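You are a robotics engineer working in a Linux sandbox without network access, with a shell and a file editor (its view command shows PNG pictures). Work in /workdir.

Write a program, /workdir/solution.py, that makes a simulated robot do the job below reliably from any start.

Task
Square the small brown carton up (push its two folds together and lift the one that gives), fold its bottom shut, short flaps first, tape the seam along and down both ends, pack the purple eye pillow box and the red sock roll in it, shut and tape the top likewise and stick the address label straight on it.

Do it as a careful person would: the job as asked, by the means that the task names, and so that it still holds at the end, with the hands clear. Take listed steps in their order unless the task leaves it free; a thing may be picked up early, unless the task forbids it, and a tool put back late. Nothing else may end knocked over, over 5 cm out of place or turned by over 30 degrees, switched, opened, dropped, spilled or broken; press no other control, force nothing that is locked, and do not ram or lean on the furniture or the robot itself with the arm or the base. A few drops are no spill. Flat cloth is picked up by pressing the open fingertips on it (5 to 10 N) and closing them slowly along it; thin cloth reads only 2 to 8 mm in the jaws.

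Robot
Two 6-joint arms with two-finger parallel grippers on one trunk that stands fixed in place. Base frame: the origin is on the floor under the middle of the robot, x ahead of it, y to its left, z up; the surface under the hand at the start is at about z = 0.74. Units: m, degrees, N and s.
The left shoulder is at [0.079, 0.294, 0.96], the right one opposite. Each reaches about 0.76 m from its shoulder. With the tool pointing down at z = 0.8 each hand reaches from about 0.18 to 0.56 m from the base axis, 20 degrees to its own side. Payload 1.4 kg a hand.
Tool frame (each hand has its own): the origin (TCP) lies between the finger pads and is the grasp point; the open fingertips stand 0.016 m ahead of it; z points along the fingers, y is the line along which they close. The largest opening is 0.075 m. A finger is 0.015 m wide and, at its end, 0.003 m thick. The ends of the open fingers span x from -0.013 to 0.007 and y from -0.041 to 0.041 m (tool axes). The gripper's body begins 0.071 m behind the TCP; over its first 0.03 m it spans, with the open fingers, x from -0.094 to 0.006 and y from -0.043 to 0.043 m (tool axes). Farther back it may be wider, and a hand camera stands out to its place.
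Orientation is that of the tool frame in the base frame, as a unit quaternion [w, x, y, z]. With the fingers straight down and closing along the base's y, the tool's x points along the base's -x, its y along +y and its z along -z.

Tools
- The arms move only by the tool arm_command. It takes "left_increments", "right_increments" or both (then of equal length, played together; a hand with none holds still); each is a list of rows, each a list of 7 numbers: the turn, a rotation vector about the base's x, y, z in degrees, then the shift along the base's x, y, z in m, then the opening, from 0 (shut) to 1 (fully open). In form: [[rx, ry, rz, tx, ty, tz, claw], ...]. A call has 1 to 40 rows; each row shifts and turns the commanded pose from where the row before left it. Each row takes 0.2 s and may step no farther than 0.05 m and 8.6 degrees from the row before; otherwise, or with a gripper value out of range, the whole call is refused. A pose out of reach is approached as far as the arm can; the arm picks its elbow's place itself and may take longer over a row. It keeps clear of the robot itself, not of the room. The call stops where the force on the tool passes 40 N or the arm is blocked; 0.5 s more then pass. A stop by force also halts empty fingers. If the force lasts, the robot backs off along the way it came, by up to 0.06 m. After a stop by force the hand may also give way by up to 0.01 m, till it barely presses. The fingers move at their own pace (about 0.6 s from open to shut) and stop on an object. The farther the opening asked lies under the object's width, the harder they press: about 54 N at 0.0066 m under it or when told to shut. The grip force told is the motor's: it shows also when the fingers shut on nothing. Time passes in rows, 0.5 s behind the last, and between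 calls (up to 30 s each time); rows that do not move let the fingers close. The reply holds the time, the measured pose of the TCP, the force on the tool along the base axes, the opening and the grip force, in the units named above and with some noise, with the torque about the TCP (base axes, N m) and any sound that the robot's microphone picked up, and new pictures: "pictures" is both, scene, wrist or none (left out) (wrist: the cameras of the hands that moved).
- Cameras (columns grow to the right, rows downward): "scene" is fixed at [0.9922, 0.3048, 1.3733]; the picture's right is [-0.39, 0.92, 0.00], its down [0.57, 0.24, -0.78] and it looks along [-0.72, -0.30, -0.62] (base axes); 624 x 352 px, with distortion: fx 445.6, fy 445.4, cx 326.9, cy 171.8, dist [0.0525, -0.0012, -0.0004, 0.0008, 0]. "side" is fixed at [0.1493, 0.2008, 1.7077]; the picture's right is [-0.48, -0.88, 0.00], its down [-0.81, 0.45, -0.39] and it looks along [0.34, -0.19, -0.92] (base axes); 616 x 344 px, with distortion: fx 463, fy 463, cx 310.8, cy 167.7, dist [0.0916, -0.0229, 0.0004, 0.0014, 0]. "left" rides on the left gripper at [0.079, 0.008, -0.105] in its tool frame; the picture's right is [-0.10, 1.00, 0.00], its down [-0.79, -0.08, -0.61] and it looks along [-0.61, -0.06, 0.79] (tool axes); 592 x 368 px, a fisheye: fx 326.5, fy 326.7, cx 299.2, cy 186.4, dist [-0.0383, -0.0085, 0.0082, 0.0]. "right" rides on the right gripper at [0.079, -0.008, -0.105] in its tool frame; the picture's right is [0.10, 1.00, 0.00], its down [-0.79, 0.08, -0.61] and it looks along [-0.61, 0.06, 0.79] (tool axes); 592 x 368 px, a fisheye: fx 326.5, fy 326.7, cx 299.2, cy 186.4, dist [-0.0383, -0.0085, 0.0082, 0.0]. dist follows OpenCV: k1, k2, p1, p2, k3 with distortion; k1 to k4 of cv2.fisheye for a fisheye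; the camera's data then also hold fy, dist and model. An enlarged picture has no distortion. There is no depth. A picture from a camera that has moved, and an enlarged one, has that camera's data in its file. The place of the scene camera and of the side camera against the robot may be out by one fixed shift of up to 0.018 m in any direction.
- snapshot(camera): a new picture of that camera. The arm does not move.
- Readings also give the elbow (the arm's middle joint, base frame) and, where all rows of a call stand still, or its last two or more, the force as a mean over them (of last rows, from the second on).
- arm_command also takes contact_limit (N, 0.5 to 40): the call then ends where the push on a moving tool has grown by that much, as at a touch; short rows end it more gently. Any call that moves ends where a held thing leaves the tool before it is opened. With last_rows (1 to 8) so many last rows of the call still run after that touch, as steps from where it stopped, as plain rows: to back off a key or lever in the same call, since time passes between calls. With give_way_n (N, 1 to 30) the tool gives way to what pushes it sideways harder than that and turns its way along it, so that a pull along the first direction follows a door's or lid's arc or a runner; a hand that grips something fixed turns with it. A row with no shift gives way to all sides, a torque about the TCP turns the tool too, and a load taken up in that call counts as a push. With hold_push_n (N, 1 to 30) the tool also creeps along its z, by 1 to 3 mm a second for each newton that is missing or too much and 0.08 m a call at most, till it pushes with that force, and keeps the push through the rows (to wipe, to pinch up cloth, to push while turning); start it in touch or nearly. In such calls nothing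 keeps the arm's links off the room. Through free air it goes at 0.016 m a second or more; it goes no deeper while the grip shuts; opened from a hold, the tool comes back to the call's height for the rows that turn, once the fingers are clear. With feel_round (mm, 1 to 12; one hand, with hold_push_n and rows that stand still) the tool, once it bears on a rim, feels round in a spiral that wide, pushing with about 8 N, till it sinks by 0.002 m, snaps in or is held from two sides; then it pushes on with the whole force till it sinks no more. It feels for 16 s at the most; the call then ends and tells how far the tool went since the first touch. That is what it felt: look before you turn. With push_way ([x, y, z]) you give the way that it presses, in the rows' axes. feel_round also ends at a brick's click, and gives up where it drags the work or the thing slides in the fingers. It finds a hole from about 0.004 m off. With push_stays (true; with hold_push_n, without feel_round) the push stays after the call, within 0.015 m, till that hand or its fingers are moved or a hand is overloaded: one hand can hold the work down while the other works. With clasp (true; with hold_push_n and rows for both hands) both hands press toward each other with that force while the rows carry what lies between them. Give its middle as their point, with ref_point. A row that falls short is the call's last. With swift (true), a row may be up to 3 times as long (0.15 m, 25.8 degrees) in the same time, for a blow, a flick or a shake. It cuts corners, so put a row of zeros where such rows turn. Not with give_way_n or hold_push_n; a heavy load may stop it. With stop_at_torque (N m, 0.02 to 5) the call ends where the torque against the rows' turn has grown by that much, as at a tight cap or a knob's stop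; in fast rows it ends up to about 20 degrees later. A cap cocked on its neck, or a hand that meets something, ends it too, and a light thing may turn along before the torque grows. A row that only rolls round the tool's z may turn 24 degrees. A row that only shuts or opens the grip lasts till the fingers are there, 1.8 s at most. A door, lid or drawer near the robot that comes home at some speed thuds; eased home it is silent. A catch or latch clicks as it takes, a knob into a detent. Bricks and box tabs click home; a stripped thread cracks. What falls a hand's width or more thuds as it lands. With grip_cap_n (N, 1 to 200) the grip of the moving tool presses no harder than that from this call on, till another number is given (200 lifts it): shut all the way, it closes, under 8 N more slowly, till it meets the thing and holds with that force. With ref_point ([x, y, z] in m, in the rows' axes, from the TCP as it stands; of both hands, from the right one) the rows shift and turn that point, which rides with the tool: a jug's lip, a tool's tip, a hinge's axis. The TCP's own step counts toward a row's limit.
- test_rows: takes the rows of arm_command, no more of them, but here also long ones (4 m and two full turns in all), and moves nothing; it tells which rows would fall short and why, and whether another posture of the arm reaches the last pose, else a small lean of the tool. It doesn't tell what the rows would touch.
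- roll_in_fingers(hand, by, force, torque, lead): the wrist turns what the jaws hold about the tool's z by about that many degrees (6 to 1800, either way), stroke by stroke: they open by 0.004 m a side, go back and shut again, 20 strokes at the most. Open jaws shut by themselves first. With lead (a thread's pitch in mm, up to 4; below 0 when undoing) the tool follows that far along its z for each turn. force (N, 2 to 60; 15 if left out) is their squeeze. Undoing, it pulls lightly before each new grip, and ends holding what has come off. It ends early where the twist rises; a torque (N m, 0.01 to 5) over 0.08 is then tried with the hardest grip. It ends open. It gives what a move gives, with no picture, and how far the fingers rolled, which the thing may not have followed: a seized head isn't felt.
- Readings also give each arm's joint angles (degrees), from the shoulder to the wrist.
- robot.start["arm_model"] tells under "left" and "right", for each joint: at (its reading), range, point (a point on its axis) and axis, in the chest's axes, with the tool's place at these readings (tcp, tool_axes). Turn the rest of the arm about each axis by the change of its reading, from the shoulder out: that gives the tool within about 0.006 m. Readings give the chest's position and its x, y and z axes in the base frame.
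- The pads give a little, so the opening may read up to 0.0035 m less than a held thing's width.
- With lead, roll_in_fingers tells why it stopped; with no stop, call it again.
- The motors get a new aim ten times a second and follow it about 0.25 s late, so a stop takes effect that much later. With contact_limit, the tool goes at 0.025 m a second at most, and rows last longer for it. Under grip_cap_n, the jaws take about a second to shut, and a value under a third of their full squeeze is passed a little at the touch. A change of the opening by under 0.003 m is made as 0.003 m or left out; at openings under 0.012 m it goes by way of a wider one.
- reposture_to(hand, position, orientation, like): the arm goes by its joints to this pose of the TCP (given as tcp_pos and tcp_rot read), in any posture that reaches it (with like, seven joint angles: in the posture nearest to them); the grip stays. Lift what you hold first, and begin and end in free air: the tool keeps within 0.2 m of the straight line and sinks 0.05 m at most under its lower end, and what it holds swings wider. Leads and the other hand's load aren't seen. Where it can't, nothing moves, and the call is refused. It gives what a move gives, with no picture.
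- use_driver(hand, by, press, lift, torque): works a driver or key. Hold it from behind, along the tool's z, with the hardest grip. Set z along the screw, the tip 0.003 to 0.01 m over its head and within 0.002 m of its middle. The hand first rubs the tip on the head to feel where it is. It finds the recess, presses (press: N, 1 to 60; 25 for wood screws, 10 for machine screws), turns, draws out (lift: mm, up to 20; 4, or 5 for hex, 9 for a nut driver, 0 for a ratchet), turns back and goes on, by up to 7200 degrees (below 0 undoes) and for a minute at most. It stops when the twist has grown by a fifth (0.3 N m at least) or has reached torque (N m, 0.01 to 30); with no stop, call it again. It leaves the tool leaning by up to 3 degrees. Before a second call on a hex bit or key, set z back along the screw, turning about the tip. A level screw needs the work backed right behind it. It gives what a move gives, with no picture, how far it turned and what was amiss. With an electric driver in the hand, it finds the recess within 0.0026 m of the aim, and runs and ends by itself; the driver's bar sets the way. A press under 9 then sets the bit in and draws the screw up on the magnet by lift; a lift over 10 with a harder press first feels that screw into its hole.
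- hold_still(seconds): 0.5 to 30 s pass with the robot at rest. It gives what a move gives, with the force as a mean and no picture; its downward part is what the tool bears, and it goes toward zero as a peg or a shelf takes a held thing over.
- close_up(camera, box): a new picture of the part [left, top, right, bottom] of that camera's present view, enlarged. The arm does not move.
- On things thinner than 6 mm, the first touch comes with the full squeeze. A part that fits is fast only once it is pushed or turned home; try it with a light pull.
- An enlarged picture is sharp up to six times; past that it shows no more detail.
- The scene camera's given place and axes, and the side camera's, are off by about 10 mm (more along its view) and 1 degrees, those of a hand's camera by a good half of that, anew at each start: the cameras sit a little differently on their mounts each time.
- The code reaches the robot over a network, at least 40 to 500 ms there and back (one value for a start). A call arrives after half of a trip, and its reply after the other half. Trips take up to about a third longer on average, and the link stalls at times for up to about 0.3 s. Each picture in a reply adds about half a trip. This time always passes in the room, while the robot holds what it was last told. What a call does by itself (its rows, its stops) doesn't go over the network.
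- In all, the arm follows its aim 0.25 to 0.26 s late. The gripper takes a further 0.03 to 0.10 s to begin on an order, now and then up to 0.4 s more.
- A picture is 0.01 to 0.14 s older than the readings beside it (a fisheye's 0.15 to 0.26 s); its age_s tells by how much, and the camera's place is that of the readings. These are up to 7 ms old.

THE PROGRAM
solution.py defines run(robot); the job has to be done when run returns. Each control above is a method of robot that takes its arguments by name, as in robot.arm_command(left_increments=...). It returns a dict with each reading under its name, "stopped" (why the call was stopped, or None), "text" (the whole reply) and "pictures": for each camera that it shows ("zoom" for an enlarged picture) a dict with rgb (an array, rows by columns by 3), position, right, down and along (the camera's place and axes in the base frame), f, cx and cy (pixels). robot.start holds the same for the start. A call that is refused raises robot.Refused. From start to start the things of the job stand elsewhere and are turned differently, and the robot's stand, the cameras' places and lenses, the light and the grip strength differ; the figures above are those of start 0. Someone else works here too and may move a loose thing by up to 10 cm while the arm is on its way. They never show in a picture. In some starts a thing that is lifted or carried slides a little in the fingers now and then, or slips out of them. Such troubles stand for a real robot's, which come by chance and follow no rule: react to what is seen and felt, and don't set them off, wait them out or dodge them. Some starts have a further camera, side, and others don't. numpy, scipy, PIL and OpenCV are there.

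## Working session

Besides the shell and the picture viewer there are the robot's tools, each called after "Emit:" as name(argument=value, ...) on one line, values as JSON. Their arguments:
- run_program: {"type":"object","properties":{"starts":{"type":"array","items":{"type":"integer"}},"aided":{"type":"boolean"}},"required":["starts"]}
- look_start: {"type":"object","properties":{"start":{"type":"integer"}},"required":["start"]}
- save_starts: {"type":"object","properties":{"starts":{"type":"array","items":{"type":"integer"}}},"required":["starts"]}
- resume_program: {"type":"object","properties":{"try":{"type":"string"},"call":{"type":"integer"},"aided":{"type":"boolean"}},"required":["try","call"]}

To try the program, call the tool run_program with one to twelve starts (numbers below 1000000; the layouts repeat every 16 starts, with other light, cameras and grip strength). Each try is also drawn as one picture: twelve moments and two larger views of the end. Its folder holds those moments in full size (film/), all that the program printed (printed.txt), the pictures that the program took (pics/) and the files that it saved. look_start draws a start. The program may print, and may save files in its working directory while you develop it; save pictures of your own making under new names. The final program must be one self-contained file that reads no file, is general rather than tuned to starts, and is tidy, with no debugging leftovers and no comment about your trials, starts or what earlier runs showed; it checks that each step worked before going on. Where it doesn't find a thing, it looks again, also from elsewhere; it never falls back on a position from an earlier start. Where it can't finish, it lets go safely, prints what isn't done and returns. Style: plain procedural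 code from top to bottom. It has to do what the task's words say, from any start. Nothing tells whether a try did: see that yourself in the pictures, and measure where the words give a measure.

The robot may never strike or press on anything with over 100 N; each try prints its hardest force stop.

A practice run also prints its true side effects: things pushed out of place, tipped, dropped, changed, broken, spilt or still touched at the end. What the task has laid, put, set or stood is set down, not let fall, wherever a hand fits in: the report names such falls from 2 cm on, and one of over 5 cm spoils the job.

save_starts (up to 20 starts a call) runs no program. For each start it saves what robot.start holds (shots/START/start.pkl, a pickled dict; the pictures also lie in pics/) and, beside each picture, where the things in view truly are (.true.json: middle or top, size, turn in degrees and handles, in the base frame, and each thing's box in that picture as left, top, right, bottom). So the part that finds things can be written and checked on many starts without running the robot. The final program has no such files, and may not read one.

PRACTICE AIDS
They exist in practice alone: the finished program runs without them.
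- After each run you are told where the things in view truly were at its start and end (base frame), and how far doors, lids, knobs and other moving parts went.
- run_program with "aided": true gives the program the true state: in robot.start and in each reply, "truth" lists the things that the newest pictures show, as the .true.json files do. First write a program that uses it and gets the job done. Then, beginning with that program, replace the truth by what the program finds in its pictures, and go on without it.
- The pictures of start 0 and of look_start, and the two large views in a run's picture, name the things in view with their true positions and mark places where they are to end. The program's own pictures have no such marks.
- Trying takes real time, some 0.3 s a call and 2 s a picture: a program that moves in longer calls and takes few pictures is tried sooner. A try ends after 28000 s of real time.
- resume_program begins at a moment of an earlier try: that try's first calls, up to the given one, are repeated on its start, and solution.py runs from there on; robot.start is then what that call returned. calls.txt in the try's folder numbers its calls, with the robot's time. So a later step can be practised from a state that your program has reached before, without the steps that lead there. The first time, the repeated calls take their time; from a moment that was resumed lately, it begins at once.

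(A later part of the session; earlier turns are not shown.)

```bash
cd /workdir && cat dev/f_carton.py dev/i_job.py
```

```text
# ---------------------------------------------------------------- handling the carton

def note_carton(T=None, skew=None, flaps=None):
    carton = S.setdefault("carton", {})
    carton.update({k: v for k, v in dict(T=T, skew=skew, flaps=flaps).items() if v is not None})
    S["things"]["carton"] = carton_slabs(carton["T"], carton["skew"], carton["flaps"])


def tip(hand):
    return apply(tool(hand), TIP)


def wall_way(T, hand, lean):
    """For a hand at its side of the lying carton: its poses with the fingertip on a circle round the lower fold there."""
    s, across, ahead = SIGN[hand], T[:3, 0], T[:3, 2]
    hinge = apply(T, (s * LENGTH / 2, 0, -0.005)) * (1, 1, 0) + (TABLE + 0.002) * EZ
    points = [(0, 0.166, 0.01), (45, 0.138), (90, 0.138), (135, 0.138)] if lean == 1 else [(0, 0.012, 0.01)]
    ways = []
    for forward in (0, 0.15, 0.3, 0.45, 0.6, 0.8):
        def way(angle, radius, rise=0.0, R=aim(-s * across * lean - EZ + ahead * forward, -ahead)):
            return at_tip(R, hinge + radius * (s * across * math.cos(math.radians(angle)) + EZ * math.sin(math.radians(angle))) + rise * EZ)
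        ways.append((min(0.7, ease(hand, [way(*p) for p in points], ("carton", "table", "arm", "box", "sock", "gun"))) - forward / 10, way))
    return max(ways, key=lambda w: w[0])


def open_tube():
    """Pushes the flat carton's folds together and lifts the one that gives, till the short walls stand upright."""
    T = S["carton"]["T"]
    across, ahead = T[:3, 0], T[:3, 2]
    aims = {"left": wall_way(T, "left", 0.7)[1](0, 0.012, 0.01), "right": wall_way(T, "right", 1)[1](0, 0.166, 0.012)}
    for hand in SIGN:
        travel(hand, shifted(aims[hand], 0.08 * EZ), 0.0 if hand == "left" else 0.09)

    def go(left, right, steeper=0, **options):
        for hand, (inward, rise) in (("left", left), ("right", right)):
            aims[hand] = shifted(aims[hand], rise * EZ - SIGN[hand] * inward * across)
        move({h: at_tip(turn(ahead, -steeper * SIGN[h]) @ A[:3, :3], apply(A, TIP)) for h, A in aims.items()}, **options)

    go((0, 0), (0, 0))
    settle(aims)
    go((0, -0.025), (0, -0.02), step=0.005)
    go((0.02, 0), (0.035, 0), step=0.005)
    go((0.01, 0), (0.01, 0.05), step=0.005)
    go((0.025, 0), (0.03, 0.012), 5, step=0.005, wait=3)
    T = shifted(T, across * ((tip("left") - T[:3, 3]) @ across - LENGTH / 2 - 0.004))
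    left, way = wall_way(T, "left", 0.7)[1](0, -0.011, -0.015), wall_way(T, "right", 1)[1]
    rising = [(30, 0.115, 0.03), (45, 0.13, 0.02), (60, 0.135, 0.01), (75, 0.135), (90, 0.135), (100, 0.135)]
    move({"left": left, "right": [way(*a) for a in rising]}, step=0.008)
    move({"left": [shifted(left, 0.02 * across + 0.04 * EZ), shifted(left, 0.08 * across + 0.17 * EZ)]})
    note_carton(T, 70)
    bend_walls("right", way, 100, 104)


def bend_walls(hand, way, start, most):
    """Leans the short walls over, holds them there till their creases have given, and lets them spring back."""
    move({hand: [way(a, 0.138) for a in np.linspace(start, most, round((most - start) / 6) + 2)]}, step=0.01, wait=36)
    move({hand: [way(a, 0.152, 0.008) for a in np.arange(most - 10, most - 71, -10)]}, step=0.012)
    move({hand: shifted(S["goal"][hand], 0.04 * SIGN[hand] * S["carton"]["T"][:3, 0] + 0.03 * EZ)})


def square_up():
    """Opens the flat carton, and bends its walls on, or back, till they rest square."""
    spring = 0
    for _ in range(7):
        T, skew = S["carton"]["T"], S["carton"]["skew"]
        if abs(skew - 90) < 2.5 or skew > 84 and spring + skew > 134:
            return
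        if skew < 25:
            open_tube()
            most = 104
        else:
            hand = "right" if skew < 90 else "left"
            start, way = min(skew, 180 - skew) - 12, wall_way(T, hand, 1)[1]
            most = min(135, 90 + max(spring, 12))
            travel(hand, way(start, 0.14), 0.09, exact=True)
            bend_walls(hand, way, start, most)
            note_carton(skew=90)
        see_carton(loose=True)
        spring = most - (S["carton"]["skew"] if skew < 90 else 180 - S["carton"]["skew"])
    raise Trouble("the carton does not stay square")


def flap_grip(k, side, slant, roll):
    """The tool's pose, in the carton's frame, with the open flap k between the jaws."""
    z = turn(EY, slant) @ -EZ
    return carton_slabs(np.eye(4), 90, np.zeros(8))[4 + k][0] @ pose(aim(z, roll * np.cross(EY, z)), (side, 0, 0.008))


def heading(R):
    """How far the carton's length is turned from across the robot."""
    return math.degrees(math.atan2(-R[0, 0] * np.sign(R[1, 0]), abs(R[1, 0])))


def carton_corners(T):
    return np.vstack([box_corners(slab) for slab in carton_slabs(T, 90, S["carton"]["flaps"])])


def tilted(T, degrees):
    """The resting carton tipped over its far edge, or, below 0, over its near one."""
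    ahead = turn(EZ, heading(T)) @ EX
    edge = T[:3, 3] * (1, 1, 0) + TABLE * EZ + ahead * np.sign(degrees) * ((carton_corners(T) - T[:3, 3]) @ ahead * np.sign(degrees)).max()
    return pose(np.eye(3), edge) @ pose(turn(np.cross(EZ, ahead), degrees), (0, 0, 0)) @ pose(np.eye(3), -edge) @ T


def through_air(A, B, rise=0.035):
    """The carton's poses from A to B, lifted clear of the table in between."""
    n = max(2, math.ceil(gap(A, B)[1] / 15))
    way = []
    for t in np.linspace(0, 1, n + 1):
        level = between(turn_about(A, -heading(A)), turn_about(B, -heading(B)), t)
        T = turn_about(level, heading(A) + t * (heading(B) - heading(A)))
        way.append(shifted(resting(T[:3, :3], *T[:2, 3]), rise * EZ))
    return [A] + way + [B]


def turn_about(T, yaw):
    return pose(turn(EZ, yaw) @ T[:3, :3], T[:3, 3])


def plan_stand_up(ends):
    """The hand and its poses that best stand the lying carton up by its upper flap, at one of the ends."""
    A, things, claws = S["carton"]["T"], dict(S["things"]), dict(S["claw"])
    k = 4 * int(A[0, 2] < 0) + 2 * int(A[2, 1] > 0)
    S["things"]["carton"] = [slab for n, slab in enumerate(things["carton"]) if n != 4 + k]
    S["claw"].update(left=1.0, right=1.0)
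    square = turn(EY, 90) @ turn_about(A, -heading(A))[:3, :3].round()
    best = (-1, None, None, None, None, None)
    for pitch in (18, 26, 34):
        arc = [tilted(A, a) for a in np.linspace(0.01, pitch, 4)]
        ways = []
        for (yaw, x, y), worth in ends:
            B = resting(turn(EZ, yaw) @ square, x, y)
            way = through_air(arc[-1], B)
            if min(carton_room(T) for T in arc[2:] + way + [B]) > 0.01:
                ways.append((way, B, worth))
        for hand, slant, roll, side in itertools.product(SIGN, range(-60, 61, 15), (1, -1), (-0.035, 0, 0.035)):
            K = flap_grip(k, side, slant, roll)
            held, rim = arc[-1] @ K, apply(K, (0, 0, -0.03 / math.cos(math.radians(slant))))
            up = held[:3, 1] * np.sign(held[2, 1])
            hook = [shifted(held, apply(T, rim) - apply(arc[-1], rim) + up * rise) for T, rise in zip(arc, (0.015, 0.03, 0.03, 0.03))]
            hook = [backed(hook[0], 0.075)] + hook
            start = ease(hand, hook[:2], ("arm",)) - pitch / 300
            for way, B, worth in ways:
                if start + worth > best[0] and joints(hand, B @ K)[1] > 6:
                    poses = [T @ K for T in way]
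                    rating = min(start, ease(hand, hook[2:] + poses + [backed(B @ K, 0.06)], ("carton", "arm"))) + worth
                    best = max(best, (rating, hand, hook, poses, B, (slant, roll, side, pitch)), key=lambda b: b[0])
    S["things"], S["claw"] = things, claws
    return best


def stand_up(x, y, yaw, loose):
    """Stands the lying carton up by its upper flap, with that end on top, at about this place."""
    for _ in range(3):
        A = S["carton"]["T"]
        rating, hand, hook, poses, B, how = plan_stand_up([((yaw, x, y), 0), ((yaw + 2, x, y + 0.025), -0.15)])
        print("stand up", round(rating, 2), hand, how, B is not None and B[:3, 3])  # dev
        if rating < -0.3:
            raise Trouble("no hand can stand the carton up")
        travel(OTHER[hand], rest_pose(OTHER[hand]))
        travel(hand, hook[0], 1.0, exact=True)
        move({hand: hook[1]}, step=0.01)
        move({hand: hook[2:]}, step=0.01)
        move({hand: poses[0]}, {hand: 0.0}, step=0.01, wait=2)
        move({hand: poses[1:]}, step=0.012, wait=1)
        move({}, {hand: 0.6}, wait=2)
        move({hand: backed(poses[-1], 0.07)})
        note_carton(B)
        if see_carton(B, A, shifted(turn_about(A, heading(B) - heading(A)), (B - A)[:3, 3] * (1, 1, 0)), loose=loose)[1] == 0:
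            return
    raise Trouble("the carton does not stand up")


def carton_room(T):
    """How far the carton, at this pose, keeps from the other things."""
    points = np.vstack([box_corners(slab) for slab in carton_slabs(T, 90, S["carton"]["flaps"])])
    return room(np.c_[points, np.zeros(len(points))], [s for name, thing in S["things"].items() if name != "carton" for s in thing])


def resting(R, x, y):
    """The carton's pose on the table at x, y, turned so."""
    corners = np.vstack([box_corners(slab) for slab in carton_slabs(pose(R, (0, 0, 0)), 90, S["carton"]["flaps"])])
    return pose(R, (x, y, TABLE - corners[:, 2].min()))


def middle():
    return np.mean([slab[0][:3, 3] for slab in S["things"]["carton"][:4]], 0)


def on_table(x, y, yaw):
    return pose(turn(EZ, yaw), (x, y, TABLE))


def footing():
    """The level frame under the middle of the carton, with y along its length."""
    return on_table(*middle()[:2], heading(S["carton"]["T"]))


def places_to(B):
    A = footing()
    return [between(A, B, t) for t in np.linspace(0, 1, math.ceil(max(gap(A, B)[0] / 0.025, gap(A, B)[1] / 8, 1)) + 1)]


def slide(x, y, yaw):
    """Slides the carton to this place: if it is flat with the fingertips on it, else with a light clasp on its short walls."""
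    flat, places = S["carton"]["skew"] < 25, places_to(on_table(x, y, yaw))
    claws, ways = dict(S["claw"]), {}
    S["claw"].update(left=0.0, right=0.0)
    for hand, s in SIGN.items():
        options = []
        for lean, forward, roll in itertools.product((0, 0.2) if flat else (0.45, 0.7, 1.0), (0, 0.3, 0.6), range(-60, 61, 20)):
            z = vec(forward, -s * lean, -1)
            if flat:
                K = at_tip(turn(z, roll) @ aim(z, -EX), (0, s * 0.11, 0.011), vec(0, 0, 0.016))
            else:
                K = at_tip(turn(z, roll) @ aim(z, -s * EY), (0, s * (LENGTH / 2 + BOARD), middle()[2] - TABLE + HEIGHT / 2 - 0.03), vec(0.005, 0, 0.015))
            clear = shifted(K, 0.018 * (EZ if flat else s * EY))
            way = [places[0] @ clear] + [T @ K for T in places] + [places[-1] @ clear]
            options.append((min(ease(hand, way[::2] + way[-1:], ("carton", "table", "arm")), 0.7) + lean / 10 - forward / 10 - abs(roll) / 200, way))
        rating, ways[hand] = max(options, key=lambda o: o[0])
        print("  slide", hand, round(rating, 2))  # dev
        if rating < -0.3:
            raise Trouble("the hands cannot slide the carton")
    S["claw"] = claws
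    for hand, way in ways.items():
        travel(hand, shifted(way[0], 0.04 * EZ), 0.0)
    move({hand: way[0] for hand, way in ways.items()})
    settle({hand: way[0] for hand, way in ways.items()})
    move({hand: way[1] for hand, way in ways.items()}, step=0.008)
    for k, T in enumerate(places + places[-1:]):
        for hand, s in SIGN.items():
            push(hand, -4.5 * (EZ if flat else s * T[:3, 1]))
        mend(SIGN, 0.7 * (k > 0))
        move({hand: way[min(k, len(places) - 1) + 1] for hand, way in ways.items()}, step=0.01)
    for hand in SIGN:
        push(hand)
    move({hand: way[-2:] for hand, way in ways.items()}, step=0.008)
    move({hand: shifted(way[-1], 0.04 * EZ) for hand, way in ways.items()})
    note_carton(places[-1] @ inv(places[0]) @ S["carton"]["T"])


def bring(x, y, yaw, near=0.012, straight=2.5):
    """Slides the carton till it is seen at this place."""
    for _ in range(3):
        far, turned = gap(footing(), on_table(x, y, yaw))
        if far < near and turned < straight:
            return
        before = S["carton"]["T"]
        slide(x, y, yaw)
        see_carton(S["carton"]["T"], before)


def plan_roll(A, back):
    """The carton's poses as it rolls over its far edge and slides back, and both hands' poses on its short walls."""
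    ahead, across = turn(EZ, heading(A)) @ EX, turn(EZ, heading(A)) @ EY
    tilts = np.linspace(0.01, 90, 10)
    way = [shifted(tilted(A, a), -ahead * back * np.interp(a, (0, 40, 70, 90), (0, 0.65, 0.65, 1))) for a in tilts]
    worst, plan = min(carton_room(T) for T in way[3:]) / 0.02, {}
    for hand, s in SIGN.items():
        spot = apply(inv(A), A[:3, 3] + s * across * (LENGTH / 2 + BOARD) - 0.05 * ahead + (HEIGHT / 2 - 0.025) * EZ)
        options = []
        for lean, dip, roll in itertools.product((8, 12, 16, 20, 24), (0, 20, 40, 60), range(-120, 1, 20)):
            side = turn(across, dip) @ ahead
            z = side * math.sin(math.radians(lean)) - s * across * math.cos(math.radians(lean))
            poses = [at_tip(turn(s * -z, a - 45 + roll) @ aim(z, -side), apply(T, spot), vec(0, 0, 0.016)) for a, T in zip(tilts, way)]
            clear = [shifted(T, 0.025 * s * across) for T in (poses[0], poses[-1])]
            rating = ease(hand, [clear[0], *poses[::3], clear[1]], ("carton", "arm"))
            options.append((min(rating, 0.3 + rating / 10) - lean / 60 + 0.3 - abs(roll) / 1500, [clear[0], *poses, clear[1]], (lean, dip, roll, rating)))
        rating, plan[hand], how = max(options, key=lambda o: o[0])
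        worst = min(worst, rating)
        S["how"] = S.get("how", [])[-1:] + [np.round(how, 2).tolist()]
    return worst, way, plan


def roll_over(back):
    """Clasps the standing carton by its short walls and lays it down away from the robot."""
    S["claw"].update(left=0.0, right=0.0)
    rating, way, plan = plan_roll(S["carton"]["T"], back)
    print("roll", rating, S["how"])
    across = turn(EZ, heading(way[0])) @ EY
    for hand, poses in plan.items():
        travel(hand, poses[0], 0.0)
    settle({hand: poses[0] for hand, poses in plan.items()})
    move({hand: poses[1] for hand, poses in plan.items()}, step=0.006)
    for hand, s in SIGN.items():
        push(hand, -6 * s * across)
    move({hand: poses[1] for hand, poses in plan.items()}, wait=2)
    for k in range(2, len(way) + 1):
        move({hand: shifted(poses[k], 0.005 * EZ * (k < len(way))) for hand, poses in plan.items()}, step=0.012)
        rel2("way")
    for hand in SIGN:
        push(hand)
    move({hand: poses[-2:] for hand, poses in plan.items()}, step=0.008)
    note_carton(way[-1])


# ---------------------------------------------------------------- the job

def plan_bench():
    """Chooses where the carton is squared, shut and packed: on the table, before the leaflet, and where the arms do best."""
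    x, T = float(np.clip(S["mat"][0] - 0.08, 0.425, 0.465)), S["carton"]["T"]
    nearer = min(x, S["mat"][0] + 0.015)
    S["places"] = dict(bottom=(nearer, -0.125, 42), rolling=(nearer, -0.03, 0), packing=(nearer, 0.01, 42), top=(x, -0.125, 36.5))
    here, best = (*middle()[:2], heading(T)), (-1, None)
    loose = {name: S["things"].pop(name) for name in ("gun", "sock", "box")}
    for place in [here] + list(itertools.product(np.clip(S["mat"][0] + vec(-0.025, -0.005), 0.36, 0.48), (-0.05, -0.09, -0.13), (20, 10, 0))):
        cost = 0.1 * (place is not here) - place[1]
        if 0.55 - cost > best[0]:
            note_carton(flat_pose(*place), 90)
            rating = min(wall_way(S["carton"]["T"], hand, lean)[0] for hand, lean in (("left", 0.7), ("right", 1)))
            rating = min(rating, plan_stand_up([((42, nearer, -0.125), 0)])[0], 0.55)
            best = max(best, (rating - cost, place), key=lambda b: b[0])
    S["things"].update(loose)
    note_carton(T, 2)
    print("bench", round(best[0], 2), np.round(best[1], 3), best[1] is here)  # dev
    if best[1] is None:
        raise Trouble("there is no room to work on the carton")
    S["places"]["flat"] = best[1]


def room_needed():
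    """Slabs round where the carton will stand and pass, and round the hands that will square it."""
    needed = [(on_table(*place), vec(0.08, 0.115, 0.25)) for name, place in S["places"].items() if name != "flat"]
    if S["carton"]["skew"] < 25:
        needed += [(T, vec(0.127, 0.185, 0.03)) for T in places_to(on_table(*S["places"]["flat"]))]
        claws = dict(S["claw"])
        S["claw"].update(left=0.0, right=0.0)
        for hand, lean, radius in (("left", 0.7, 0.012), ("right", 1, 0.166)):
            balls = arm_balls(hand, joints(hand, wall_way(flat_pose(*S["places"]["flat"]), hand, lean)[1](0, radius))[0])
            needed += [(pose(np.eye(3), ball[:3]), np.full(3, 0.75 * ball[3])) for ball in balls]
        S["claw"] = claws
    return needed


def clear_bench():
    """Lays the gun ready for the grip that tapes, and moves what lies where the carton will be worked on."""
    for name in ("gun", "sock", "box"):
        if name in S["things"] and spot_rating(name, S["items"][name], room_needed()) < 0.25:
            carry(name, free_spot(name, room_needed()))
```

```bash
cd /workdir && cat dev/dbg.py dev/x44.py; sed -n 1,75p dev/d_fit.py
```

```text
# ---- development helpers
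import pickle, time
from PIL import Image
np.set_printoptions(precision=4, suppress=True, linewidth=200)
def shot(name, cam, box=None):
    r = S['robot'].snapshot(camera=cam) if box is None else S['robot'].close_up(camera=cam, box=[int(b) for b in box])
    p = dict(list(r['pictures'].values())[0])
    Image.fromarray(p['rgb']).save(f'z_{name}.png')
    S['truth'] = r.get('truth')
    pickle.dump(dict(pic=p, reply={k: v for k, v in S['reply'].items() if k != 'pictures'}, truth=r.get('truth')), open(f'z_{name}.pkl', 'wb'))
    return p
def cam0(cam):
    if 'cams' not in S: S['cams'] = {}
    if cam not in S['cams']:
        S['cams'][cam] = S['robot'].start.get('pictures', {}).get(cam) or S['robot'].snapshot(camera=cam)['pictures'][cam]
    return S['cams'][cam]
def zoom(name, cam, centre, half):
    p = cam0(cam); T = camera_pose(p)
    c = project(p, T, np.array(centre, float)); h = half * p['f'] / np.linalg.norm(np.array(centre) - T[:3, 3])
    H, W = p['rgb'].shape[:2]
    return shot(name, cam, [max(0, c[0] - h), max(0, c[1] - h), min(W, c[0] + h), min(H, c[1] + h)])
def truth(name):
    for t in S.get('truth') or []:
        if t['name'].endswith(name): return t
def angles():
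    out = []
    for t in S.get('truth') or []:
        n = t['name'].replace('small brown carton', 'C')
        if 'now' in t: out.append(''.join(w[0] for w in n.split()[1:]) + '=%.0f' % t['now'])
        elif n == 'C': out.insert(0, 'C %s yaw %s tilt %s' % (t['centre'], t['yaw'], t['tilt']))
    return ' '.join(out[:1] + sorted(out[1:]))
def say(tag, *hands):
    r = S['reply']
    for h in hands:
        M, G = tool(h), S['goal'][h]
        print(tag, h[0], 't', r['time'], 'p', M[:3, 3], 'err', ((M[:3, 3] - G[:3, 3]) * 1000).round(1), round(gap(M, G)[1], 1), 'F', r[h + '_wrist_force'], 'w', r[h + '_grip_width'], 'm %.0f' % joints(h, M)[1], (r['stopped'] or '')[:90])
def log(*a):
    with open('log.txt', 'a') as f: f.write(' '.join(str(x) for x in a) + '\n')
print = log if not globals().get('OFFLINE') else print

def true_place():
    S['truth'] = S['robot'].start['truth']
    b = truth('back wall'); c = truth('back top flap')['centre']; a = truth('left wall')['centre']
    d = np.array(a) - b['centre']; yaw = math.degrees(math.atan2(d[1], d[0])) - 90
    m = np.array(b['centre']) + unit(d * (1, 1, 0)) * 0.075
    return vec(m[0], m[1], yaw)
def save_state(name='state'):
    pickle.dump({k: v for k, v in S.items() if k not in ('robot', 'views', 'cams')} | {'reply': {k: v for k, v in S['reply'].items() if k != 'pictures'}}, open(name + '.pkl', 'wb'))
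    print('STATE', name, 'time', S['reply']['time'])
def load_state(robot, path):
    S.clear(); S.update(pickle.load(open('/workdir/runs/' + path + '.pkl', 'rb'))); S['robot'] = Seen(robot)
    if 'left_tcp_pos' in robot.start: S['reply'] = robot.start
    S.setdefault('push', {h: (TIP, np.zeros(3)) for h in SIGN}); S.setdefault('weight', {h: (TIP, np.zeros(3)) for h in SIGN})
    if 'drag' not in S:
        S['drag'] = {}; S['lead'] = {}; S['told'] = {}; take_stock(SIGN)
def draw_fit(v, slabs, C=None, inner=True, name=None):
    C = v['C'] if C is None else C
    im = v['pic']['rgb'].copy(); hid = v['hidden'] > 0; im[hid] = im[hid] // 4 * 3 + np.uint8([0, 0, 50])
    e = find_edges(v, C, slabs, 3, inner)
    if e:
        for f, n, o, w in zip(e['found'], e['normal'], e['offset'], e['weight']):
            u = f - n * o; cv2.circle(im, (int(round(u[0])), int(round(u[1]))), 1, (0, 255, 0) if w > 0 and abs(o) < 1.8 else (255, 0, 0), -1)
    if name: Image.fromarray(im).save(f'z_{name}.png')
    return im
def keep_view(name, hand):
    v = look(hand); Image.fromarray(v['pic']['rgb']).save(f'z_{name}.png')
    pickle.dump(dict(pic=dict(v['pic']), C=v['C'], T=v['T'], q=v['q'], hand=hand), open(f'z_{name}.pkl', 'wb')); return v
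def keep_zoom(name, hand, centre, half, aspect=0.65):
    p = cam0(hand); C = tool(hand) @ mount(hand, S['errors'][hand]); c = project(p, C, np.array(centre, float)); h = half * p['f'] / np.linalg.norm(centre - C[:3, 3])
    box = [int(x) for x in (max(0, c[0] - h), max(0, c[1] - h * aspect), min(591, c[0] + h), min(367, c[1] + h * aspect))]
    z = dict(list(S['robot'].close_up(camera=hand, box=box)['pictures'].values())[0]); Image.fromarray(z['rgb']).save(f'z_{name}.png')
    N = tool(hand) ; told = read_pose(S['reply'], hand) @ mount(hand, np.zeros(18))
    pickle.dump(dict(pic=z, C=C @ inv(told) @ camera_pose(z), T=N, hand=hand), open(f'z_{name}.pkl', 'wb'))
ROLLER_=vec(0.141,-0.0495,0)
NAMES=['front','left','back','right']
def true_carton(tr=None, quiet=True):
    """(T, skew, flaps) from the truth of the scene and side cameras."""
    if tr is None:
        tr = []
        for cam in ('scene', 'side'):
            try: tr += S['robot'].snapshot(camera=cam).get('truth') or []
            except Exception: pass
        S['truth'] = list({t['name']: t for t in tr}.values())
    d = {t['name'].replace('small brown carton ', ''): t for t in tr}
    old = S.get('carton') or dict(T=np.eye(4), skew=90, flaps=np.zeros(8))
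    skew = d['left wall']['now'] if 'left wall' in d else 180 - d['back wall']['now'] if 'back wall' in d else old['skew']
    flaps = np.array(old['flaps'], float); A, B = [], []
    names = [f'{n} {e} flap' for e in ('bottom', 'top') for n in NAMES]
    for k, n in enumerate(names):
        if n in d: flaps[k] = d[n]['now']
    sl = carton_slabs(np.eye(4), skew, flaps)
    for k, n in enumerate(names):
        if n in d:
            T, h = sl[4 + k]; A += [apply(T, (0, 0, -h[2])), T[:3, 3]]; B += [d[n]['pivot'], d[n]['centre']]
    for k, n in ((0, 'small brown carton'), (1, 'left wall'), (2, 'back wall'), (3, 'right wall')):
        if n in d: A.append(sl[k][0][:3, 3]); B.append(d[n]['centre'])
    A, B = np.array(A), np.array(B); u, _, v = np.linalg.svd((B - B.mean(0)).T @ (A - A.mean(0)))
    R = u @ np.diag([1, 1, np.linalg.det(u @ v)]) @ v; T = pose(R, B.mean(0) - R @ A.mean(0))
    if not quiet: print('fit', np.abs(apply(T, A) - B).max().round(4), len(A))
    return dict(T=T, skew=skew, flaps=flaps)
def tell(tag):
    c = true_carton(); T = c['T']
    print(tag, 't', S['reply']['time'], 'at', T[:3, 3].round(3), 'x', T[:3, 0].round(2), 'z', T[:3, 2].round(2), 'skew', round(c['skew'], 1), c['flaps'].round(0)); return c
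def true_things():
    for t in S['truth']:
        for key, name in (('tape gun', 'gun'), ('sock roll', 'sock'), ('pillow box', 'box'), ('feeder', 'feeder')):
            if t['name'].endswith(key):
                S['things'][name] = [(pose(turn(EZ, t['yaw']), t['centre']), np.array(t['size']) / 2)]
        if t['name'].endswith('address label') and t['centre'][2] < 0.82:
            S['things']['label'] = [(pose(turn(EZ, t['yaw']), t['centre']), vec(0.038, 0.057, 0.002))]
        if t['name'].endswith('leaflet'):
            S['things']['leaflet'] = [(pose(turn(EZ, t['yaw'] + 90) @ turn(EY, 20), vec(*t['centre']) + (-0.035, 0, 0)), vec(0.012, 0.21, 0.145))]
class Spy:
    def __init__(s, robot): s.r = robot; s.start = robot.start; s.Refused = getattr(robot, 'Refused', None); s.n = 0
    def __getattr__(s, k):
        f = getattr(s.r, k)
        def g(**a):
            out = f(**a); s.n += 1
            odd = [l for l in out['text'].split('\n') if l.strip() and not l.startswith(('time:', 'left_', 'right_', 'chest ', 'left joints', 'right joints', 'stops so far'))]
            if odd and k not in ('snapshot', 'close_up'): print('  !', s.n, out.get('time'), ' | '.join(odd)[:300])
            return out
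        return g
def rel(tag):
    c=tell(tag); T=c['T']
    for h in SIGN:
        M=inv(T)@tool(h); w=S['reply'][h+'_grip_width']/2
        print('    ',h[0],(apply(M,[(0.007,-w,0.015),(0.007,w,0.015)])*1000).round(0).astype(int).tolist(),'err',((tool(h)[:3,3]-S['goal'][h][:3,3])*1000).round(0),round(gap(tool(h),S['goal'][h])[1],1),'F',S['reply'][h+'_wrist_force'])
def know_carton():
    note_carton(**tell('see')); true_things()
def rel2(tag):
    c=true_carton(); T=c['T']; s=f"{tag} z {T[2,3]:.3f} pitch {math.degrees(math.asin(-T[2,2])):.0f} yaw {math.degrees(math.asin(-T[0,0])):.0f} roll {math.degrees(math.asin(T[2,0])):.0f} sk {c['skew']:.0f}"
    for h in SIGN:
        M=inv(T)@tool(h); w=S['reply'][h+'_grip_width']/2
        s+=f" {h[0]} {(apply(M,[(0.007,-w,0.015),(0.007,w,0.015)])*1000).round(0).astype(int).ravel()} ln{math.degrees(math.acos(abs(M[0,2]))):.0f} e{((tool(h)[:3,3]-S['goal'][h][:3,3])*1000).round(0).astype(int)} F{np.round(S['reply'][h+'_wrist_force']).astype(int)}"
    print(s); return T
def dev_leaflet(): S['things']['leaflet']=[(pose(turn(EY,20),(S['mat'][0]+0.245,S['mat'][1],0.87)),vec(0.012,0.3,0.145))]; S['things'].pop('clutter',None)
def trace(stage, aims):
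    if S.get('quiet'): return
    c_=true_carton(); print(np.round(stage,3),c_['T'][:3,3].round(3),round(c_['skew']),c_['flaps'].round(0),[(S['lead'][h].round(0).astype(int).tolist(),((tool(h)[:3,3]-aims[h][0][:3,3])*1000).round(0).astype(int).tolist()) for h in aims])
    if S.get('film'): zoom(S['film'],'scene',c_['T'][:3,3]+(0,0,0.08),0.14); S['film']+=1
def trace_gun(F,H,st):
    if S.get('quiet'): return
    G=inv(F)@tool('right')@inv(H); r=apply(G,ROLLER); T=S['carton']['T']; c=true_carton(); t=truth('tape gun'); A=F[:3,:3]
    print(np.round(st,3),'roller',(r*1000).round(0),'g',round(math.degrees(math.atan2(-G[0,0],-G[2,0]))),'F',(np.array(S['reply']['right_wrist_force'])@A).round(0),'C',((c['T'][:3,3]-T[:3,3])@A*1000).round(0),c['flaps'][4*upper_end():][:4].round(0),'slip',t and ((apply(inv(F),t['centre'])-G[:3,3])*1000).round(0))
def true_gun():
    true_carton(); t=truth('tape gun') or dict(yaw=60,centre=(0.479,-0.463,0.769)); note_gun(pose(turn(EZ,t['yaw']),t['centre']))
def peek(h,target,eye,name=None):
    best=[]
    for roll in range(0,360,20):
        z=unit(target-eye); C=pose(turn(z,roll)@aim(z,EZ+0.01*EX)@turn(EX,-14),eye); T=C@inv(mount(h,S['errors'][h])); q,m=joints(h,T)
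        if m>5: best.append((min(m/20,clearance(h,q)/0.03),roll,T))
    b=max(best); travel(h,b[2],1.0); shot(name or h,h)
def lab(tag,D):
    c=true_carton(); t=truth('address label')
    print(tag,t and ((apply(inv(D),t['centre'])*1000).round(),round((t['yaw']+90-math.degrees(math.atan2(D[1,0],D[0,0]))+180)%360-180,1),t['tilt'],t['foot_top_z']),[(apply(inv(D),apply(tool(h),(0,0,0.016)))*1000).round().tolist() for h in SIGN],'C',((c['T']-S['carton']['T'])[:3,3]*1000).round())
def dump_views(name, views, **more):
    pickle.dump(dict(views=[dict(hand=v['hand'],pic=dict(v['pic']),widths=v['widths'],other=v['other']) for v in views],state={k: v for k, v in S.items() if k not in ('robot','views','cams','reply','snaps','fresh')},**more),open(f'v_{name}.pkl','wb'))
class Seen(Spy):
    def __getattr__(s,k):
        f=Spy.__getattr__(s,k)
        def g(**a):
            out=f(**a)
            for t in out.get('truth') or []: S.setdefault('known',{})[t['name']]=t
            if k=='snapshot': S['snaps']=S.get('snaps',[])[-1:]+[out.get('truth') or []]; S['fresh']={t['name']:t for l in S['snaps'] for t in l}
            return out
        return g

def known(name):
    for k,t in S.get('known',{}).items():
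        if k.endswith(name): return t
def yaw_of(T): return math.degrees(math.atan2(T[1,0],T[0,0]))
def gauge(): return S.get('gauge',np.eye(4))
def set_gauge(a):
    if not known('back wall'): return
    b = known('back wall'); d = np.array(known('left wall')['centre']) - b['centre']; m = np.array(b['centre']) + unit(d * (1, 1, 0)) * 0.075
    S['gauge']=pose(turn(EZ,a[2]),(a[0],a[1],0))@inv(pose(turn(EZ,math.degrees(math.atan2(d[1], d[0])) - 90),(m[0],m[1],0)))
    print('place',np.round(a,3),'gauge',(np.array(a[:2])-m[:2]).round(3),round(yaw_of(S['gauge']),1),'mat',S['mat'])
def tell_item(name):
    t=known(dict(gun='tape gun',sock='sock roll',box='pillow box',label='address label')[name]); T=S['items'][name]; s=f'{name} {T[:2,3].round(3)} {yaw_of(T):.0f} {S["why"]}'
    if t:
        E=inv(gauge()@pose(turn(EZ,t['yaw']+90*(name!='gun')),t['centre']))@T; s+=f" off {(E[:3,3]*1000).round().astype(int)} {(yaw_of(E)+90)%180-90:.1f} tilt {t['tilt']}"
    print(s)
def tell_carton(views, share, rough, x):
    c=S['carton']; s=f"see t {S['reply']['time']:.0f} mid {middle().round(3)} hd {heading(c['T']):.1f} sk {c['skew']:.1f} sh {share:.2f} {S['why']} d {(x[:2]*1000).round().astype(int)} {x[2]:.1f}"; true=None
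    if S.get('fresh'):
        try:
            true=true_carton(list(S['fresh'].values())); E=gauge()@true['T']
            s+=f" | off {((c['T']-E)[:3,3]*1000).round().astype(int)} {gap(c['T'],E)[1]:.1f} sk {true['skew']:.0f} {true['flaps'].round().astype(int)}"
        except Exception as e: s+=' no truth'
    S['seen']=S.get('seen',0)+1; print(S['seen'],s); dump_views('c%02d'%S['seen'],views,true=true)
def run(robot):
    begin(Seen(robot)); t=time.time()
    place=calibrate(); set_gauge(place); print([sum(bool(v['against']) for v in S['views'] if v['hand']==h) for h in SIGN],round(time.time()-t))
    survey()
    for n in HANDS: tell_item(n)
    print('end',S['reply']['time'],round(time.time()-t)); save_state('surveyed')


# ---------------------------------------------------------------- shapes, and fitting them to pictures

LENGTH, WIDTH, HEIGHT, BOARD, FLAP = 0.22, 0.15, 0.1015, 0.0035, 0.076


def carton_slabs(T, skew, flaps):
    """The carton's panels as (pose, half size): four walls, four bottom flaps, four top flaps.

    Its frame has x along the length, y from the front wall to the back wall and z from bottom to top.
    Walls and flaps go front, left, back, right; a flap is open at 0 degrees and shut at 90.
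    """
    lean = vec(-math.cos(math.radians(skew)), math.sin(math.radians(skew)), 0) * WIDTH
    a, b = vec(-LENGTH / 2, -WIDTH / 2, 0), vec(LENGTH / 2, -WIDTH / 2, 0)
    corners = [a, b, b + lean, a + lean]
    walls, ends = [], [[], []]
    for k in range(4):
        p, q = corners[k], corners[(k + 1) % 4]
        along, size = unit(q - p), np.linalg.norm(q - p)
        inward = vec(-along[1], along[0], 0)
        middle = (p + q) / 2 - inward * BOARD / 2
        high = HEIGHT / 2 - BOARD * (k % 2)
        walls.append((T @ pose(np.column_stack([along, inward, EZ]), middle), vec(size / 2, BOARD / 2, high)))
        for end, up in enumerate((-EZ, EZ)):
            angle = math.radians(flaps[4 * end + k])
            out = up * math.cos(angle) + inward * math.sin(angle)
            R = np.column_stack([along, np.cross(out, along), out])
            ends[end].append((T @ pose(R, middle + up * high + out * FLAP / 2),
                              vec(size / 2 - (0.005 if k % 2 else 0.001), BOARD / 2, FLAP / 2)))
    return walls + ends[0] + ends[1]


def cast(slabs, origin, directions):
    """Distance to the first slab along each ray (inf where there is none), and the normal there."""
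    depth, normal = np.full(len(directions), np.inf), np.zeros((len(directions), 3))
    for T, half in slabs:
        o, d = (origin - T[:3, 3]) @ T[:3, :3], directions @ T[:3, :3]
        d = np.where(np.abs(d) < 1e-9, 1e-9, d)
        near, far = (-np.sign(d) * half - o) / d, (np.sign(d) * half - o) / d
        face, t = near.argmax(1), near.max(1)
        hit = (t < far.min(1)) & (t > 0) & (t < depth)
        depth[hit] = t[hit]
        normal[hit] = T[:3, :3].T[face[hit]] * -np.sign(d[hit, face[hit]])[:, None]
    return depth, normal


def slab_edges(half, spacing):
    """Points along a slab's edges in its own frame, with the edges' directions."""
    points, ways = [], []
    for k in range(3):
        n = int(2 * half[k] / spacing)
        if n < 2:
            continue
        for s in (-1, 1):
            for t in (-1, 1):
                p = np.zeros((n, 3))
                p[:, k] = (np.arange(n) + 0.5) / n * 2 - 1
                p[:, (k + 1) % 3], p[:, (k + 2) % 3] = s, t
                points.append(p * half)
                ways.append(np.tile(np.eye(3)[k], (n, 1)))
    return np.vstack(points), np.vstack(ways)


def block(xs, ys, zs):
    return list(itertools.product(xs, ys, zs))


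def gripper_parts(width):
    """Corner points of the convex parts of a hand, in its tool frame."""
    parts = []
    for s in (-1, 1):
        y = s * width / 2
        middle = block((-0.056, 0.008), (y, y + s * 0.026), (-0.055,))
        parts.append(block((-0.009, 0.007), (y, y + s * 0.003), (0.016,)) + middle)
```

```bash
cd /workdir && sed -n 75,200p dev/d_fit.py; sed -n 1,120p dev/e_cal.py
```

```text
        parts.append(block((-0.009, 0.007), (y, y + s * 0.003), (0.016,)) + middle)
        parts.append(middle + block((-0.094, 0.008), (y, y + s * 0.028), (-0.065, -0.075)))
    side = max(0.045, width / 2 + 0.028)
    parts.append(block((-0.094, 0.008), (-side, side), (-0.068, -0.1)))
    parts.append(block((-0.085, -0.012), (-0.032, 0.032), (-0.1, -0.2)))
    parts.append(block((-0.012, 0.102), (-0.014, 0.014), (-0.106, -0.136)))
    return [np.array(p) for p in parts]


def hull_mask(pic, C, parts):
    """The pixels that convex parts, given by their corners in the base frame, cover."""
    mask = np.zeros(pic["rgb"].shape[:2], np.uint8)
    t = np.linspace(0, 1, 5)[:, None, None, None]
    for p in parts:
        p = (p[:, None] * t + p[None] * (1 - t)).reshape(-1, 3)
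        p = p[(p - C[:3, 3]) @ C[:3, 2] > 0.012]
        if len(p) > 2:
            cv2.fillConvexPoly(mask, cv2.convexHull(np.clip(project(pic, C, p), -5000, 5000).astype(np.int32)), 1)
    return mask


def grow(mask, n):
    return cv2.dilate(mask.astype(np.uint8), cv2.getStructuringElement(cv2.MORPH_ELLIPSE, (2 * n + 1, 2 * n + 1))) > 0


def tint(rgb):
    """Logarithms of red over green and of blue over green, which shade hardly changes."""
    v = np.log(np.asarray(rgb, np.float32) + 6)
    return np.stack([v[..., 0] - v[..., 1], v[..., 2] - v[..., 1]], -1)


def sample(image, pixels):
    pixels = np.asarray(pixels, np.float32)
    flat = pixels.reshape(-1, 2)
    flat = np.vstack([flat, np.zeros((-len(flat) % 512, 2), np.float32)]).reshape(-1, 512, 2)
    out = cv2.remap(image, flat[..., 0], flat[..., 1], cv2.INTER_LINEAR, borderMode=cv2.BORDER_REPLICATE)
    return out.reshape(-1, *image.shape[2:])[:pixels.size // 2].reshape(pixels.shape[:-1] + image.shape[2:])


def find_edges(view, C, slabs, reach, inner=False, spacing=0.01):
    """Pairs points on the slabs' visible edges with the edges that the picture shows near them."""
    pic, eye = view["pic"], C[:3, 3]
    parts = [slab_edges(half, spacing) for _, half in slabs]
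    index = np.concatenate([np.full(len(p), k) for k, (p, _) in enumerate(parts)])
    local = np.vstack([p for p, _ in parts])
    world = np.vstack([apply(T, p) for (T, _), (p, _) in zip(slabs, parts)])
    way = np.vstack([w @ T[:3, :3].T for (T, _), (_, w) in zip(slabs, parts)])
    at = project(pic, C, world)
    along = project(pic, C, world + 0.001 * way) - at
    along /= np.linalg.norm(along, axis=1, keepdims=True) + 1e-9
    normal = along[:, ::-1] * (1, -1)
    far = np.linalg.norm(world - eye, axis=1)
    rows, columns = pic["rgb"].shape[:2]
    keep = ((world - eye) @ C[:3, 2] > 0.02) & (at > 3).all(1) & (at < (columns - 4, rows - 4)).all(1)
    keep &= cast(slabs, eye, (world - eye) / far[:, None])[0] > far - 0.001
    index, local, at, along, normal, far = (v[keep] for v in (index, local, at, along, normal, far))
    if not len(at):
        return None
    (d0, n0), (d1, n1) = (cast(slabs, eye, rays(pic, C, at + s * 0.7 * normal)) for s in (-1, 1))
    normal[np.isinf(d0)] *= -1
    outline = np.isinf(d0) != np.isinf(d1)
    outline &= np.isinf(cast(slabs, eye, rays(pic, C, at + 4 * normal))[0])
    keep = outline.copy()
    if inner:
        (d2, n2), (d3, n3) = (cast(slabs, eye, rays(pic, C, at + s * 5 * normal)) for s in (-1, 1))
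        both = np.isfinite(d0) & np.isfinite(d1) & np.isfinite(d2) & np.isfinite(d3)
        with np.errstate(invalid="ignore"):
            keep |= both & ((np.abs(d0 - d1) > 0.012) | (((n0 * n1).sum(1) < 0.8) & ((n2 * n3).sum(1) < 0.8)))
    index, local, at, along, normal, far, outline = (v[keep] for v in (index, local, at, along, normal, far, outline))
    if not len(at):
        return None
    steps = np.arange(-reach - 3, reach + 4)
    grid = (at[:, None, None] + normal[:, None, None] * steps[None, :, None, None]
            + along[:, None, None] * np.arange(-2, 3)[None, None, :, None])
    colour, like, hidden = (sample(view[k], grid).mean(2) for k in ("tone", "like", "hidden"))
    hidden = np.maximum(hidden, ((grid < 0) | (grid > (columns - 1, rows - 1))).any((2, 3)))
    change = np.linalg.norm(colour[:, 2:] - colour[:, :-2], axis=2)
    strong = change[:, 2:-2]
    peak = (strong >= change[:, 1:-3]) & (strong >= change[:, 3:-1])
    inside, outside = like[:, :-6], like[:, 6:]
    worth = np.where(outline[:, None], np.clip(inside - outside, 0.03, 1) * inside, 0.5 * np.minimum(inside, outside))
    seen = (hidden[:, :-6] < 0.1) & (hidden[:, 6:] < 0.1) & (hidden[:, 3:-3] < 0.1)
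    score = np.minimum(strong / 0.12, 1) * worth * peak * seen * np.exp(-0.5 * (steps[3:-3] / reach) ** 2)
    best, n = score.argmax(1), np.arange(len(at))
    a, b, c = (change[n, best + k] for k in (1, 2, 3))
    offset = steps[3:-3][best] + np.clip(0.5 * (a - c) / np.minimum(a - 2 * b + c, -1e-6), -0.5, 0.5)
    weight = score[n, best]
    return dict(index=index, local=local, normal=normal, found=at + normal * offset[:, None], offset=offset,
                weight=np.where(weight > 0.08, np.sqrt(weight), 0), outline=outline, open=seen[:, reach])


def edge_misses(view, C, slabs, edges):
    T = np.array([T for T, _ in slabs])[edges["index"]]
    world = np.einsum("nij,nj->ni", T[:, :3, :3], edges["local"]) + T[:, :3, 3]
    return ((project(view["pic"], C, world) - edges["found"]) * edges["normal"]).sum(1)


def fit_edges(views, model, x0, spread, reaches=(24, 16, 10, 6, 4, 3), inner=False, centre=None):
    """Moves the numbers x, each within about its spread, till model(x) lies on the pictures' edges.

    model(x) gives the slabs and each view's camera pose. Returns x and the share of edges that agree.
    """
    x, spread = np.array(x0, float), np.array(spread, float)
    centre = x.copy() if centre is None else np.array(centre, float)
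    for reach in reaches:
        slabs, cameras = model(x)
        found = [find_edges(v, C, slabs, reach, inner and reach <= 6) for v, C in zip(views, cameras)]
        if all(e is None for e in found):
            return x, 0.0
        weight, outline, shown = (np.concatenate([e[k] for e in found if e]) for k in ("weight", "outline", "open"))

        def misses(x):
            slabs, cameras = model(x)
            return np.concatenate([edge_misses(v, C, slabs, e) for v, C, e in zip(views, cameras, found) if e])
        r = misses(x)
        J = np.column_stack([(misses(x + 0.01 * d) - r) / 0.01 for d in np.diag(spread)])
        u, step = (x - centre) / spread, np.zeros(len(x))
        for scale in np.geomspace(reach, max(0.8, reach / 5), 8):
            w = weight ** 2 / (1 + ((r + J @ step) / scale) ** 2) ** 2 / max(1.5, reach / 4) ** 2
            step = -np.linalg.solve((J.T * w) @ J + np.eye(len(x)), (J.T * w) @ r + u)
        x += step * spread
    agree = (np.abs(misses(x)) < 2) & (weight > 0)
    return x, (agree & outline & shown).sum() / max(20, (outline & shown).sum())


# ---------------------------------------------------------------- pictures, and what the arms truly do

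USUAL = np.r_[0, 0.8, 0, 0, 0, 0, 0, -1, np.zeros(10)]
SPREAD = np.r_[1.5, 1.5, 1.5, 3.5, 2, 2, 0.5, 0.4, 0.5, 10, 6, 6, 0.5, 0.5, 0.5, 5, 5, 15]
FINGERTIPS = np.array([(0.0054, -0.0397, 0.0142), (0.0054, 0.0397, 0.0142)])


def mount(hand, errors):
    """The hand camera's pose in the tool frame."""
    s = SIGN[hand]
    u, _, v = np.linalg.svd([[-0.0975 * s, -0.7868, -0.6094], [0.9952, -0.0773 * s, -0.0593 * s], [0, -0.6122, 0.7907]])
    return pose(u @ v, (0.079, 0.0078 * s, -0.105)) @ pose(rot(np.radians(errors[12:15])), errors[15:] / 1000)


def box_corners(slab):
    return apply(slab[0], np.array([(x, y, z) for x in (-1, 1) for y in (-1, 1) for z in (-1, 1)]) * slab[1])


def make_view(hand, pic, widths, other):
    """A hand camera's picture with its true pose, how much each pixel looks like card, and what the arms hide."""
    rgb = pic["rgb"]
    q = joints_for(hand, camera_pose(pic) @ inv(mount(hand, np.zeros(18))))[0]
    T = true_links(hand, q)[-1]
    C = T @ mount(hand, S["errors"][hand])
    smooth = cv2.GaussianBlur(rgb, (0, 0), 1)
    view = dict(widths=widths, other=other, hand=hand, pic=pic, q=q, T=T, C=C, tint=tint(smooth), tone=np.log(rgb.astype(np.float32) + 25))
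    parts = [apply(T, p) for p in gripper_parts(widths[hand])[:5]]
    parts += [apply(other[6], p) for p in gripper_parts(widths[OTHER[hand]])]
    parts += [box_corners((other[3] @ pose(np.eye(3), (0.04, 0, 0.02)), vec(0.075, 0.04, 0.06))),
              box_corners((other[2] @ pose(np.eye(3), (0.12, 0, 0.05)), vec(0.16, 0.04, 0.045)))]
    view["arms"] = hull_mask(pic, C, parts)
    view["hidden"] = grow(view["arms"], 20).astype(np.float32)
    if hand in S["brown"]:
        rate_card(view)
    return view


def rate_card(view):
    off = (view["tint"] - S["brown"][view["hand"]]) / (0.085, 0.13)
    view["like"] = np.exp(-0.5 * (off ** 2).sum(2)).astype(np.float32)
    grey = (view["like"] < 0.1) & (off[..., 0] > -5.5) & (off[..., 0] < 0) & (view["pic"]["rgb"].max(2) < 125)
    slack = 8 if S["errors"][view["hand"]][15:].any() else 22
    view["hidden"] = grow(grow(view["arms"], slack) & grey | (cv2.erode(view["arms"], np.ones((2 * slack, 2 * slack))) > 0), 3).astype(np.float32)


def look(hand):
    pic = S["robot"].snapshot(camera=hand)["pictures"][hand]
    other = true_links(OTHER[hand], read_joints(S["reply"], OTHER[hand]))
    return make_view(hand, pic, {h: S["reply"][h + "_grip_width"] for h in SIGN}, other)


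def watch(hand, target, far, steep=55, turned=0):
    """Takes a picture of the target from about this far, this steeply, and this far round from the arm's own side."""
    toward = math.degrees(math.atan2(target[1] - 0.3 * SIGN[hand], target[0] - 0.06))
    claw, S["claw"][hand] = S["claw"][hand], 1.0
    options = []
    for d, rise, swing, roll in itertools.product((0, -0.04, 0.04), (0, -10, 10), (0, -20, 20, -40, 40), (0, -25, 25)):
        ahead = turn(EZ, toward + turned + swing) @ EX
        z = turn(np.cross(EZ, ahead), steep + rise) @ ahead
        C = pose(turn(z, roll) @ aim(z, np.cross(EZ, ahead)) @ turn(EX, -13), np.asarray(target) - (far + d) * z)
        options.append((abs(d) * 4 + abs(rise) / 60 + abs(swing) / 100 + abs(roll) / 150, C @ inv(mount(hand, S["errors"][hand]))))
    best = (-1, None)
    for cost, T in sorted(options, key=lambda o: o[0]):
        q, margin = joints(hand, T)
        if min(1, (margin - 4) / 10) - cost > best[0]:
            rating = min(1, (margin - 4) / 10, (clearance(hand, q) - 0.015) / 0.025)
            best = max(best, (rating - cost if rating > 0 else -1, T), key=lambda b: b[0])
    S["claw"][hand] = claw
    if best[1] is None:
        raise Trouble(f"the {hand} hand finds no place to look from")
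    travel(hand, best[1], 1.0)
    return look(hand)


def level_map(view, image, z, cell=0.004):
    """The picture laid on a level plane, on a grid that starts at (0.1, -0.8); and where it shows anything."""
    x, y = np.meshgrid(np.arange(0.1, 0.9, cell), np.arange(-0.8, 0.8, cell), indexing="ij")
    points = np.stack([x, y, np.full_like(x, z)], -1)
    at = project(view["pic"], view["C"], points)
    shown = (at > 1).all(2) & (at < np.array(image.shape[1::-1]) - 2).all(2) & (sample(view["hidden"], at) < 0.5)
    return sample(image.astype(np.float32), at), shown


def best_rectangle(score, size, yaws, rim=0.03, cell=0.004):
    """Middle and turn of the rectangle that has the most score within and the least round it."""
    n = int((math.hypot(*size) / 2 + rim) / cell) + 1
    x, y = np.meshgrid(*[np.arange(-n, n + 1) * cell] * 2, indexing="ij")
    best = (-np.inf,)
    for yaw in yaws:
        c, s = math.cos(math.radians(yaw)), math.sin(math.radians(yaw))
        out = np.maximum(np.abs(c * x + s * y) - size[0] / 2, np.abs(c * y - s * x) - size[1] / 2)
        kernel = ((out < 0) * 2.0 - (out < rim)) / (out < 0).sum()
        total = cv2.filter2D(score.astype(np.float32), -1, kernel.astype(np.float32), borderType=cv2.BORDER_CONSTANT)
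        i, j = np.unravel_index(total.argmax(), total.shape)
        best = max(best, (total[i, j], 0.1 + i * cell, -0.8 + j * cell, yaw))
    return best


def flat_pose(x, y, yaw):
    """The frame of the flat carton whose outline has its middle at x, y."""
    R = turn(EZ, yaw) @ np.column_stack([EY, EZ, EX])
    return pose(R, vec(x, y, TABLE + BOARD + WIDTH / 2) + R[:, 0] * WIDTH / 2)


def green_of(view):
    t = view["tint"]
    return (t[..., 0] < S["brown"].get(view["hand"], (0.3,))[0] - 0.55) & (t[..., 1] < 0.05) & (view["pic"]["rgb"][..., 1] > 35)


def find_flat_carton(views):
    """Learns the card's colour from what lies on the green mat, and finds the flat carton roughly."""
    total, count = 0, 0
    for view in views:
        green, shown = level_map(view, green_of(view), TABLE)
        green = cv2.morphologyEx(((green > 0.5) & shown).astype(np.uint8), cv2.MORPH_OPEN, np.ones((2, 2)))
        green[:25], green[160:], green[:, :110], green[:, 300:] = 0, 0, 0, 0
        if green.sum() < 300:
            continue
```

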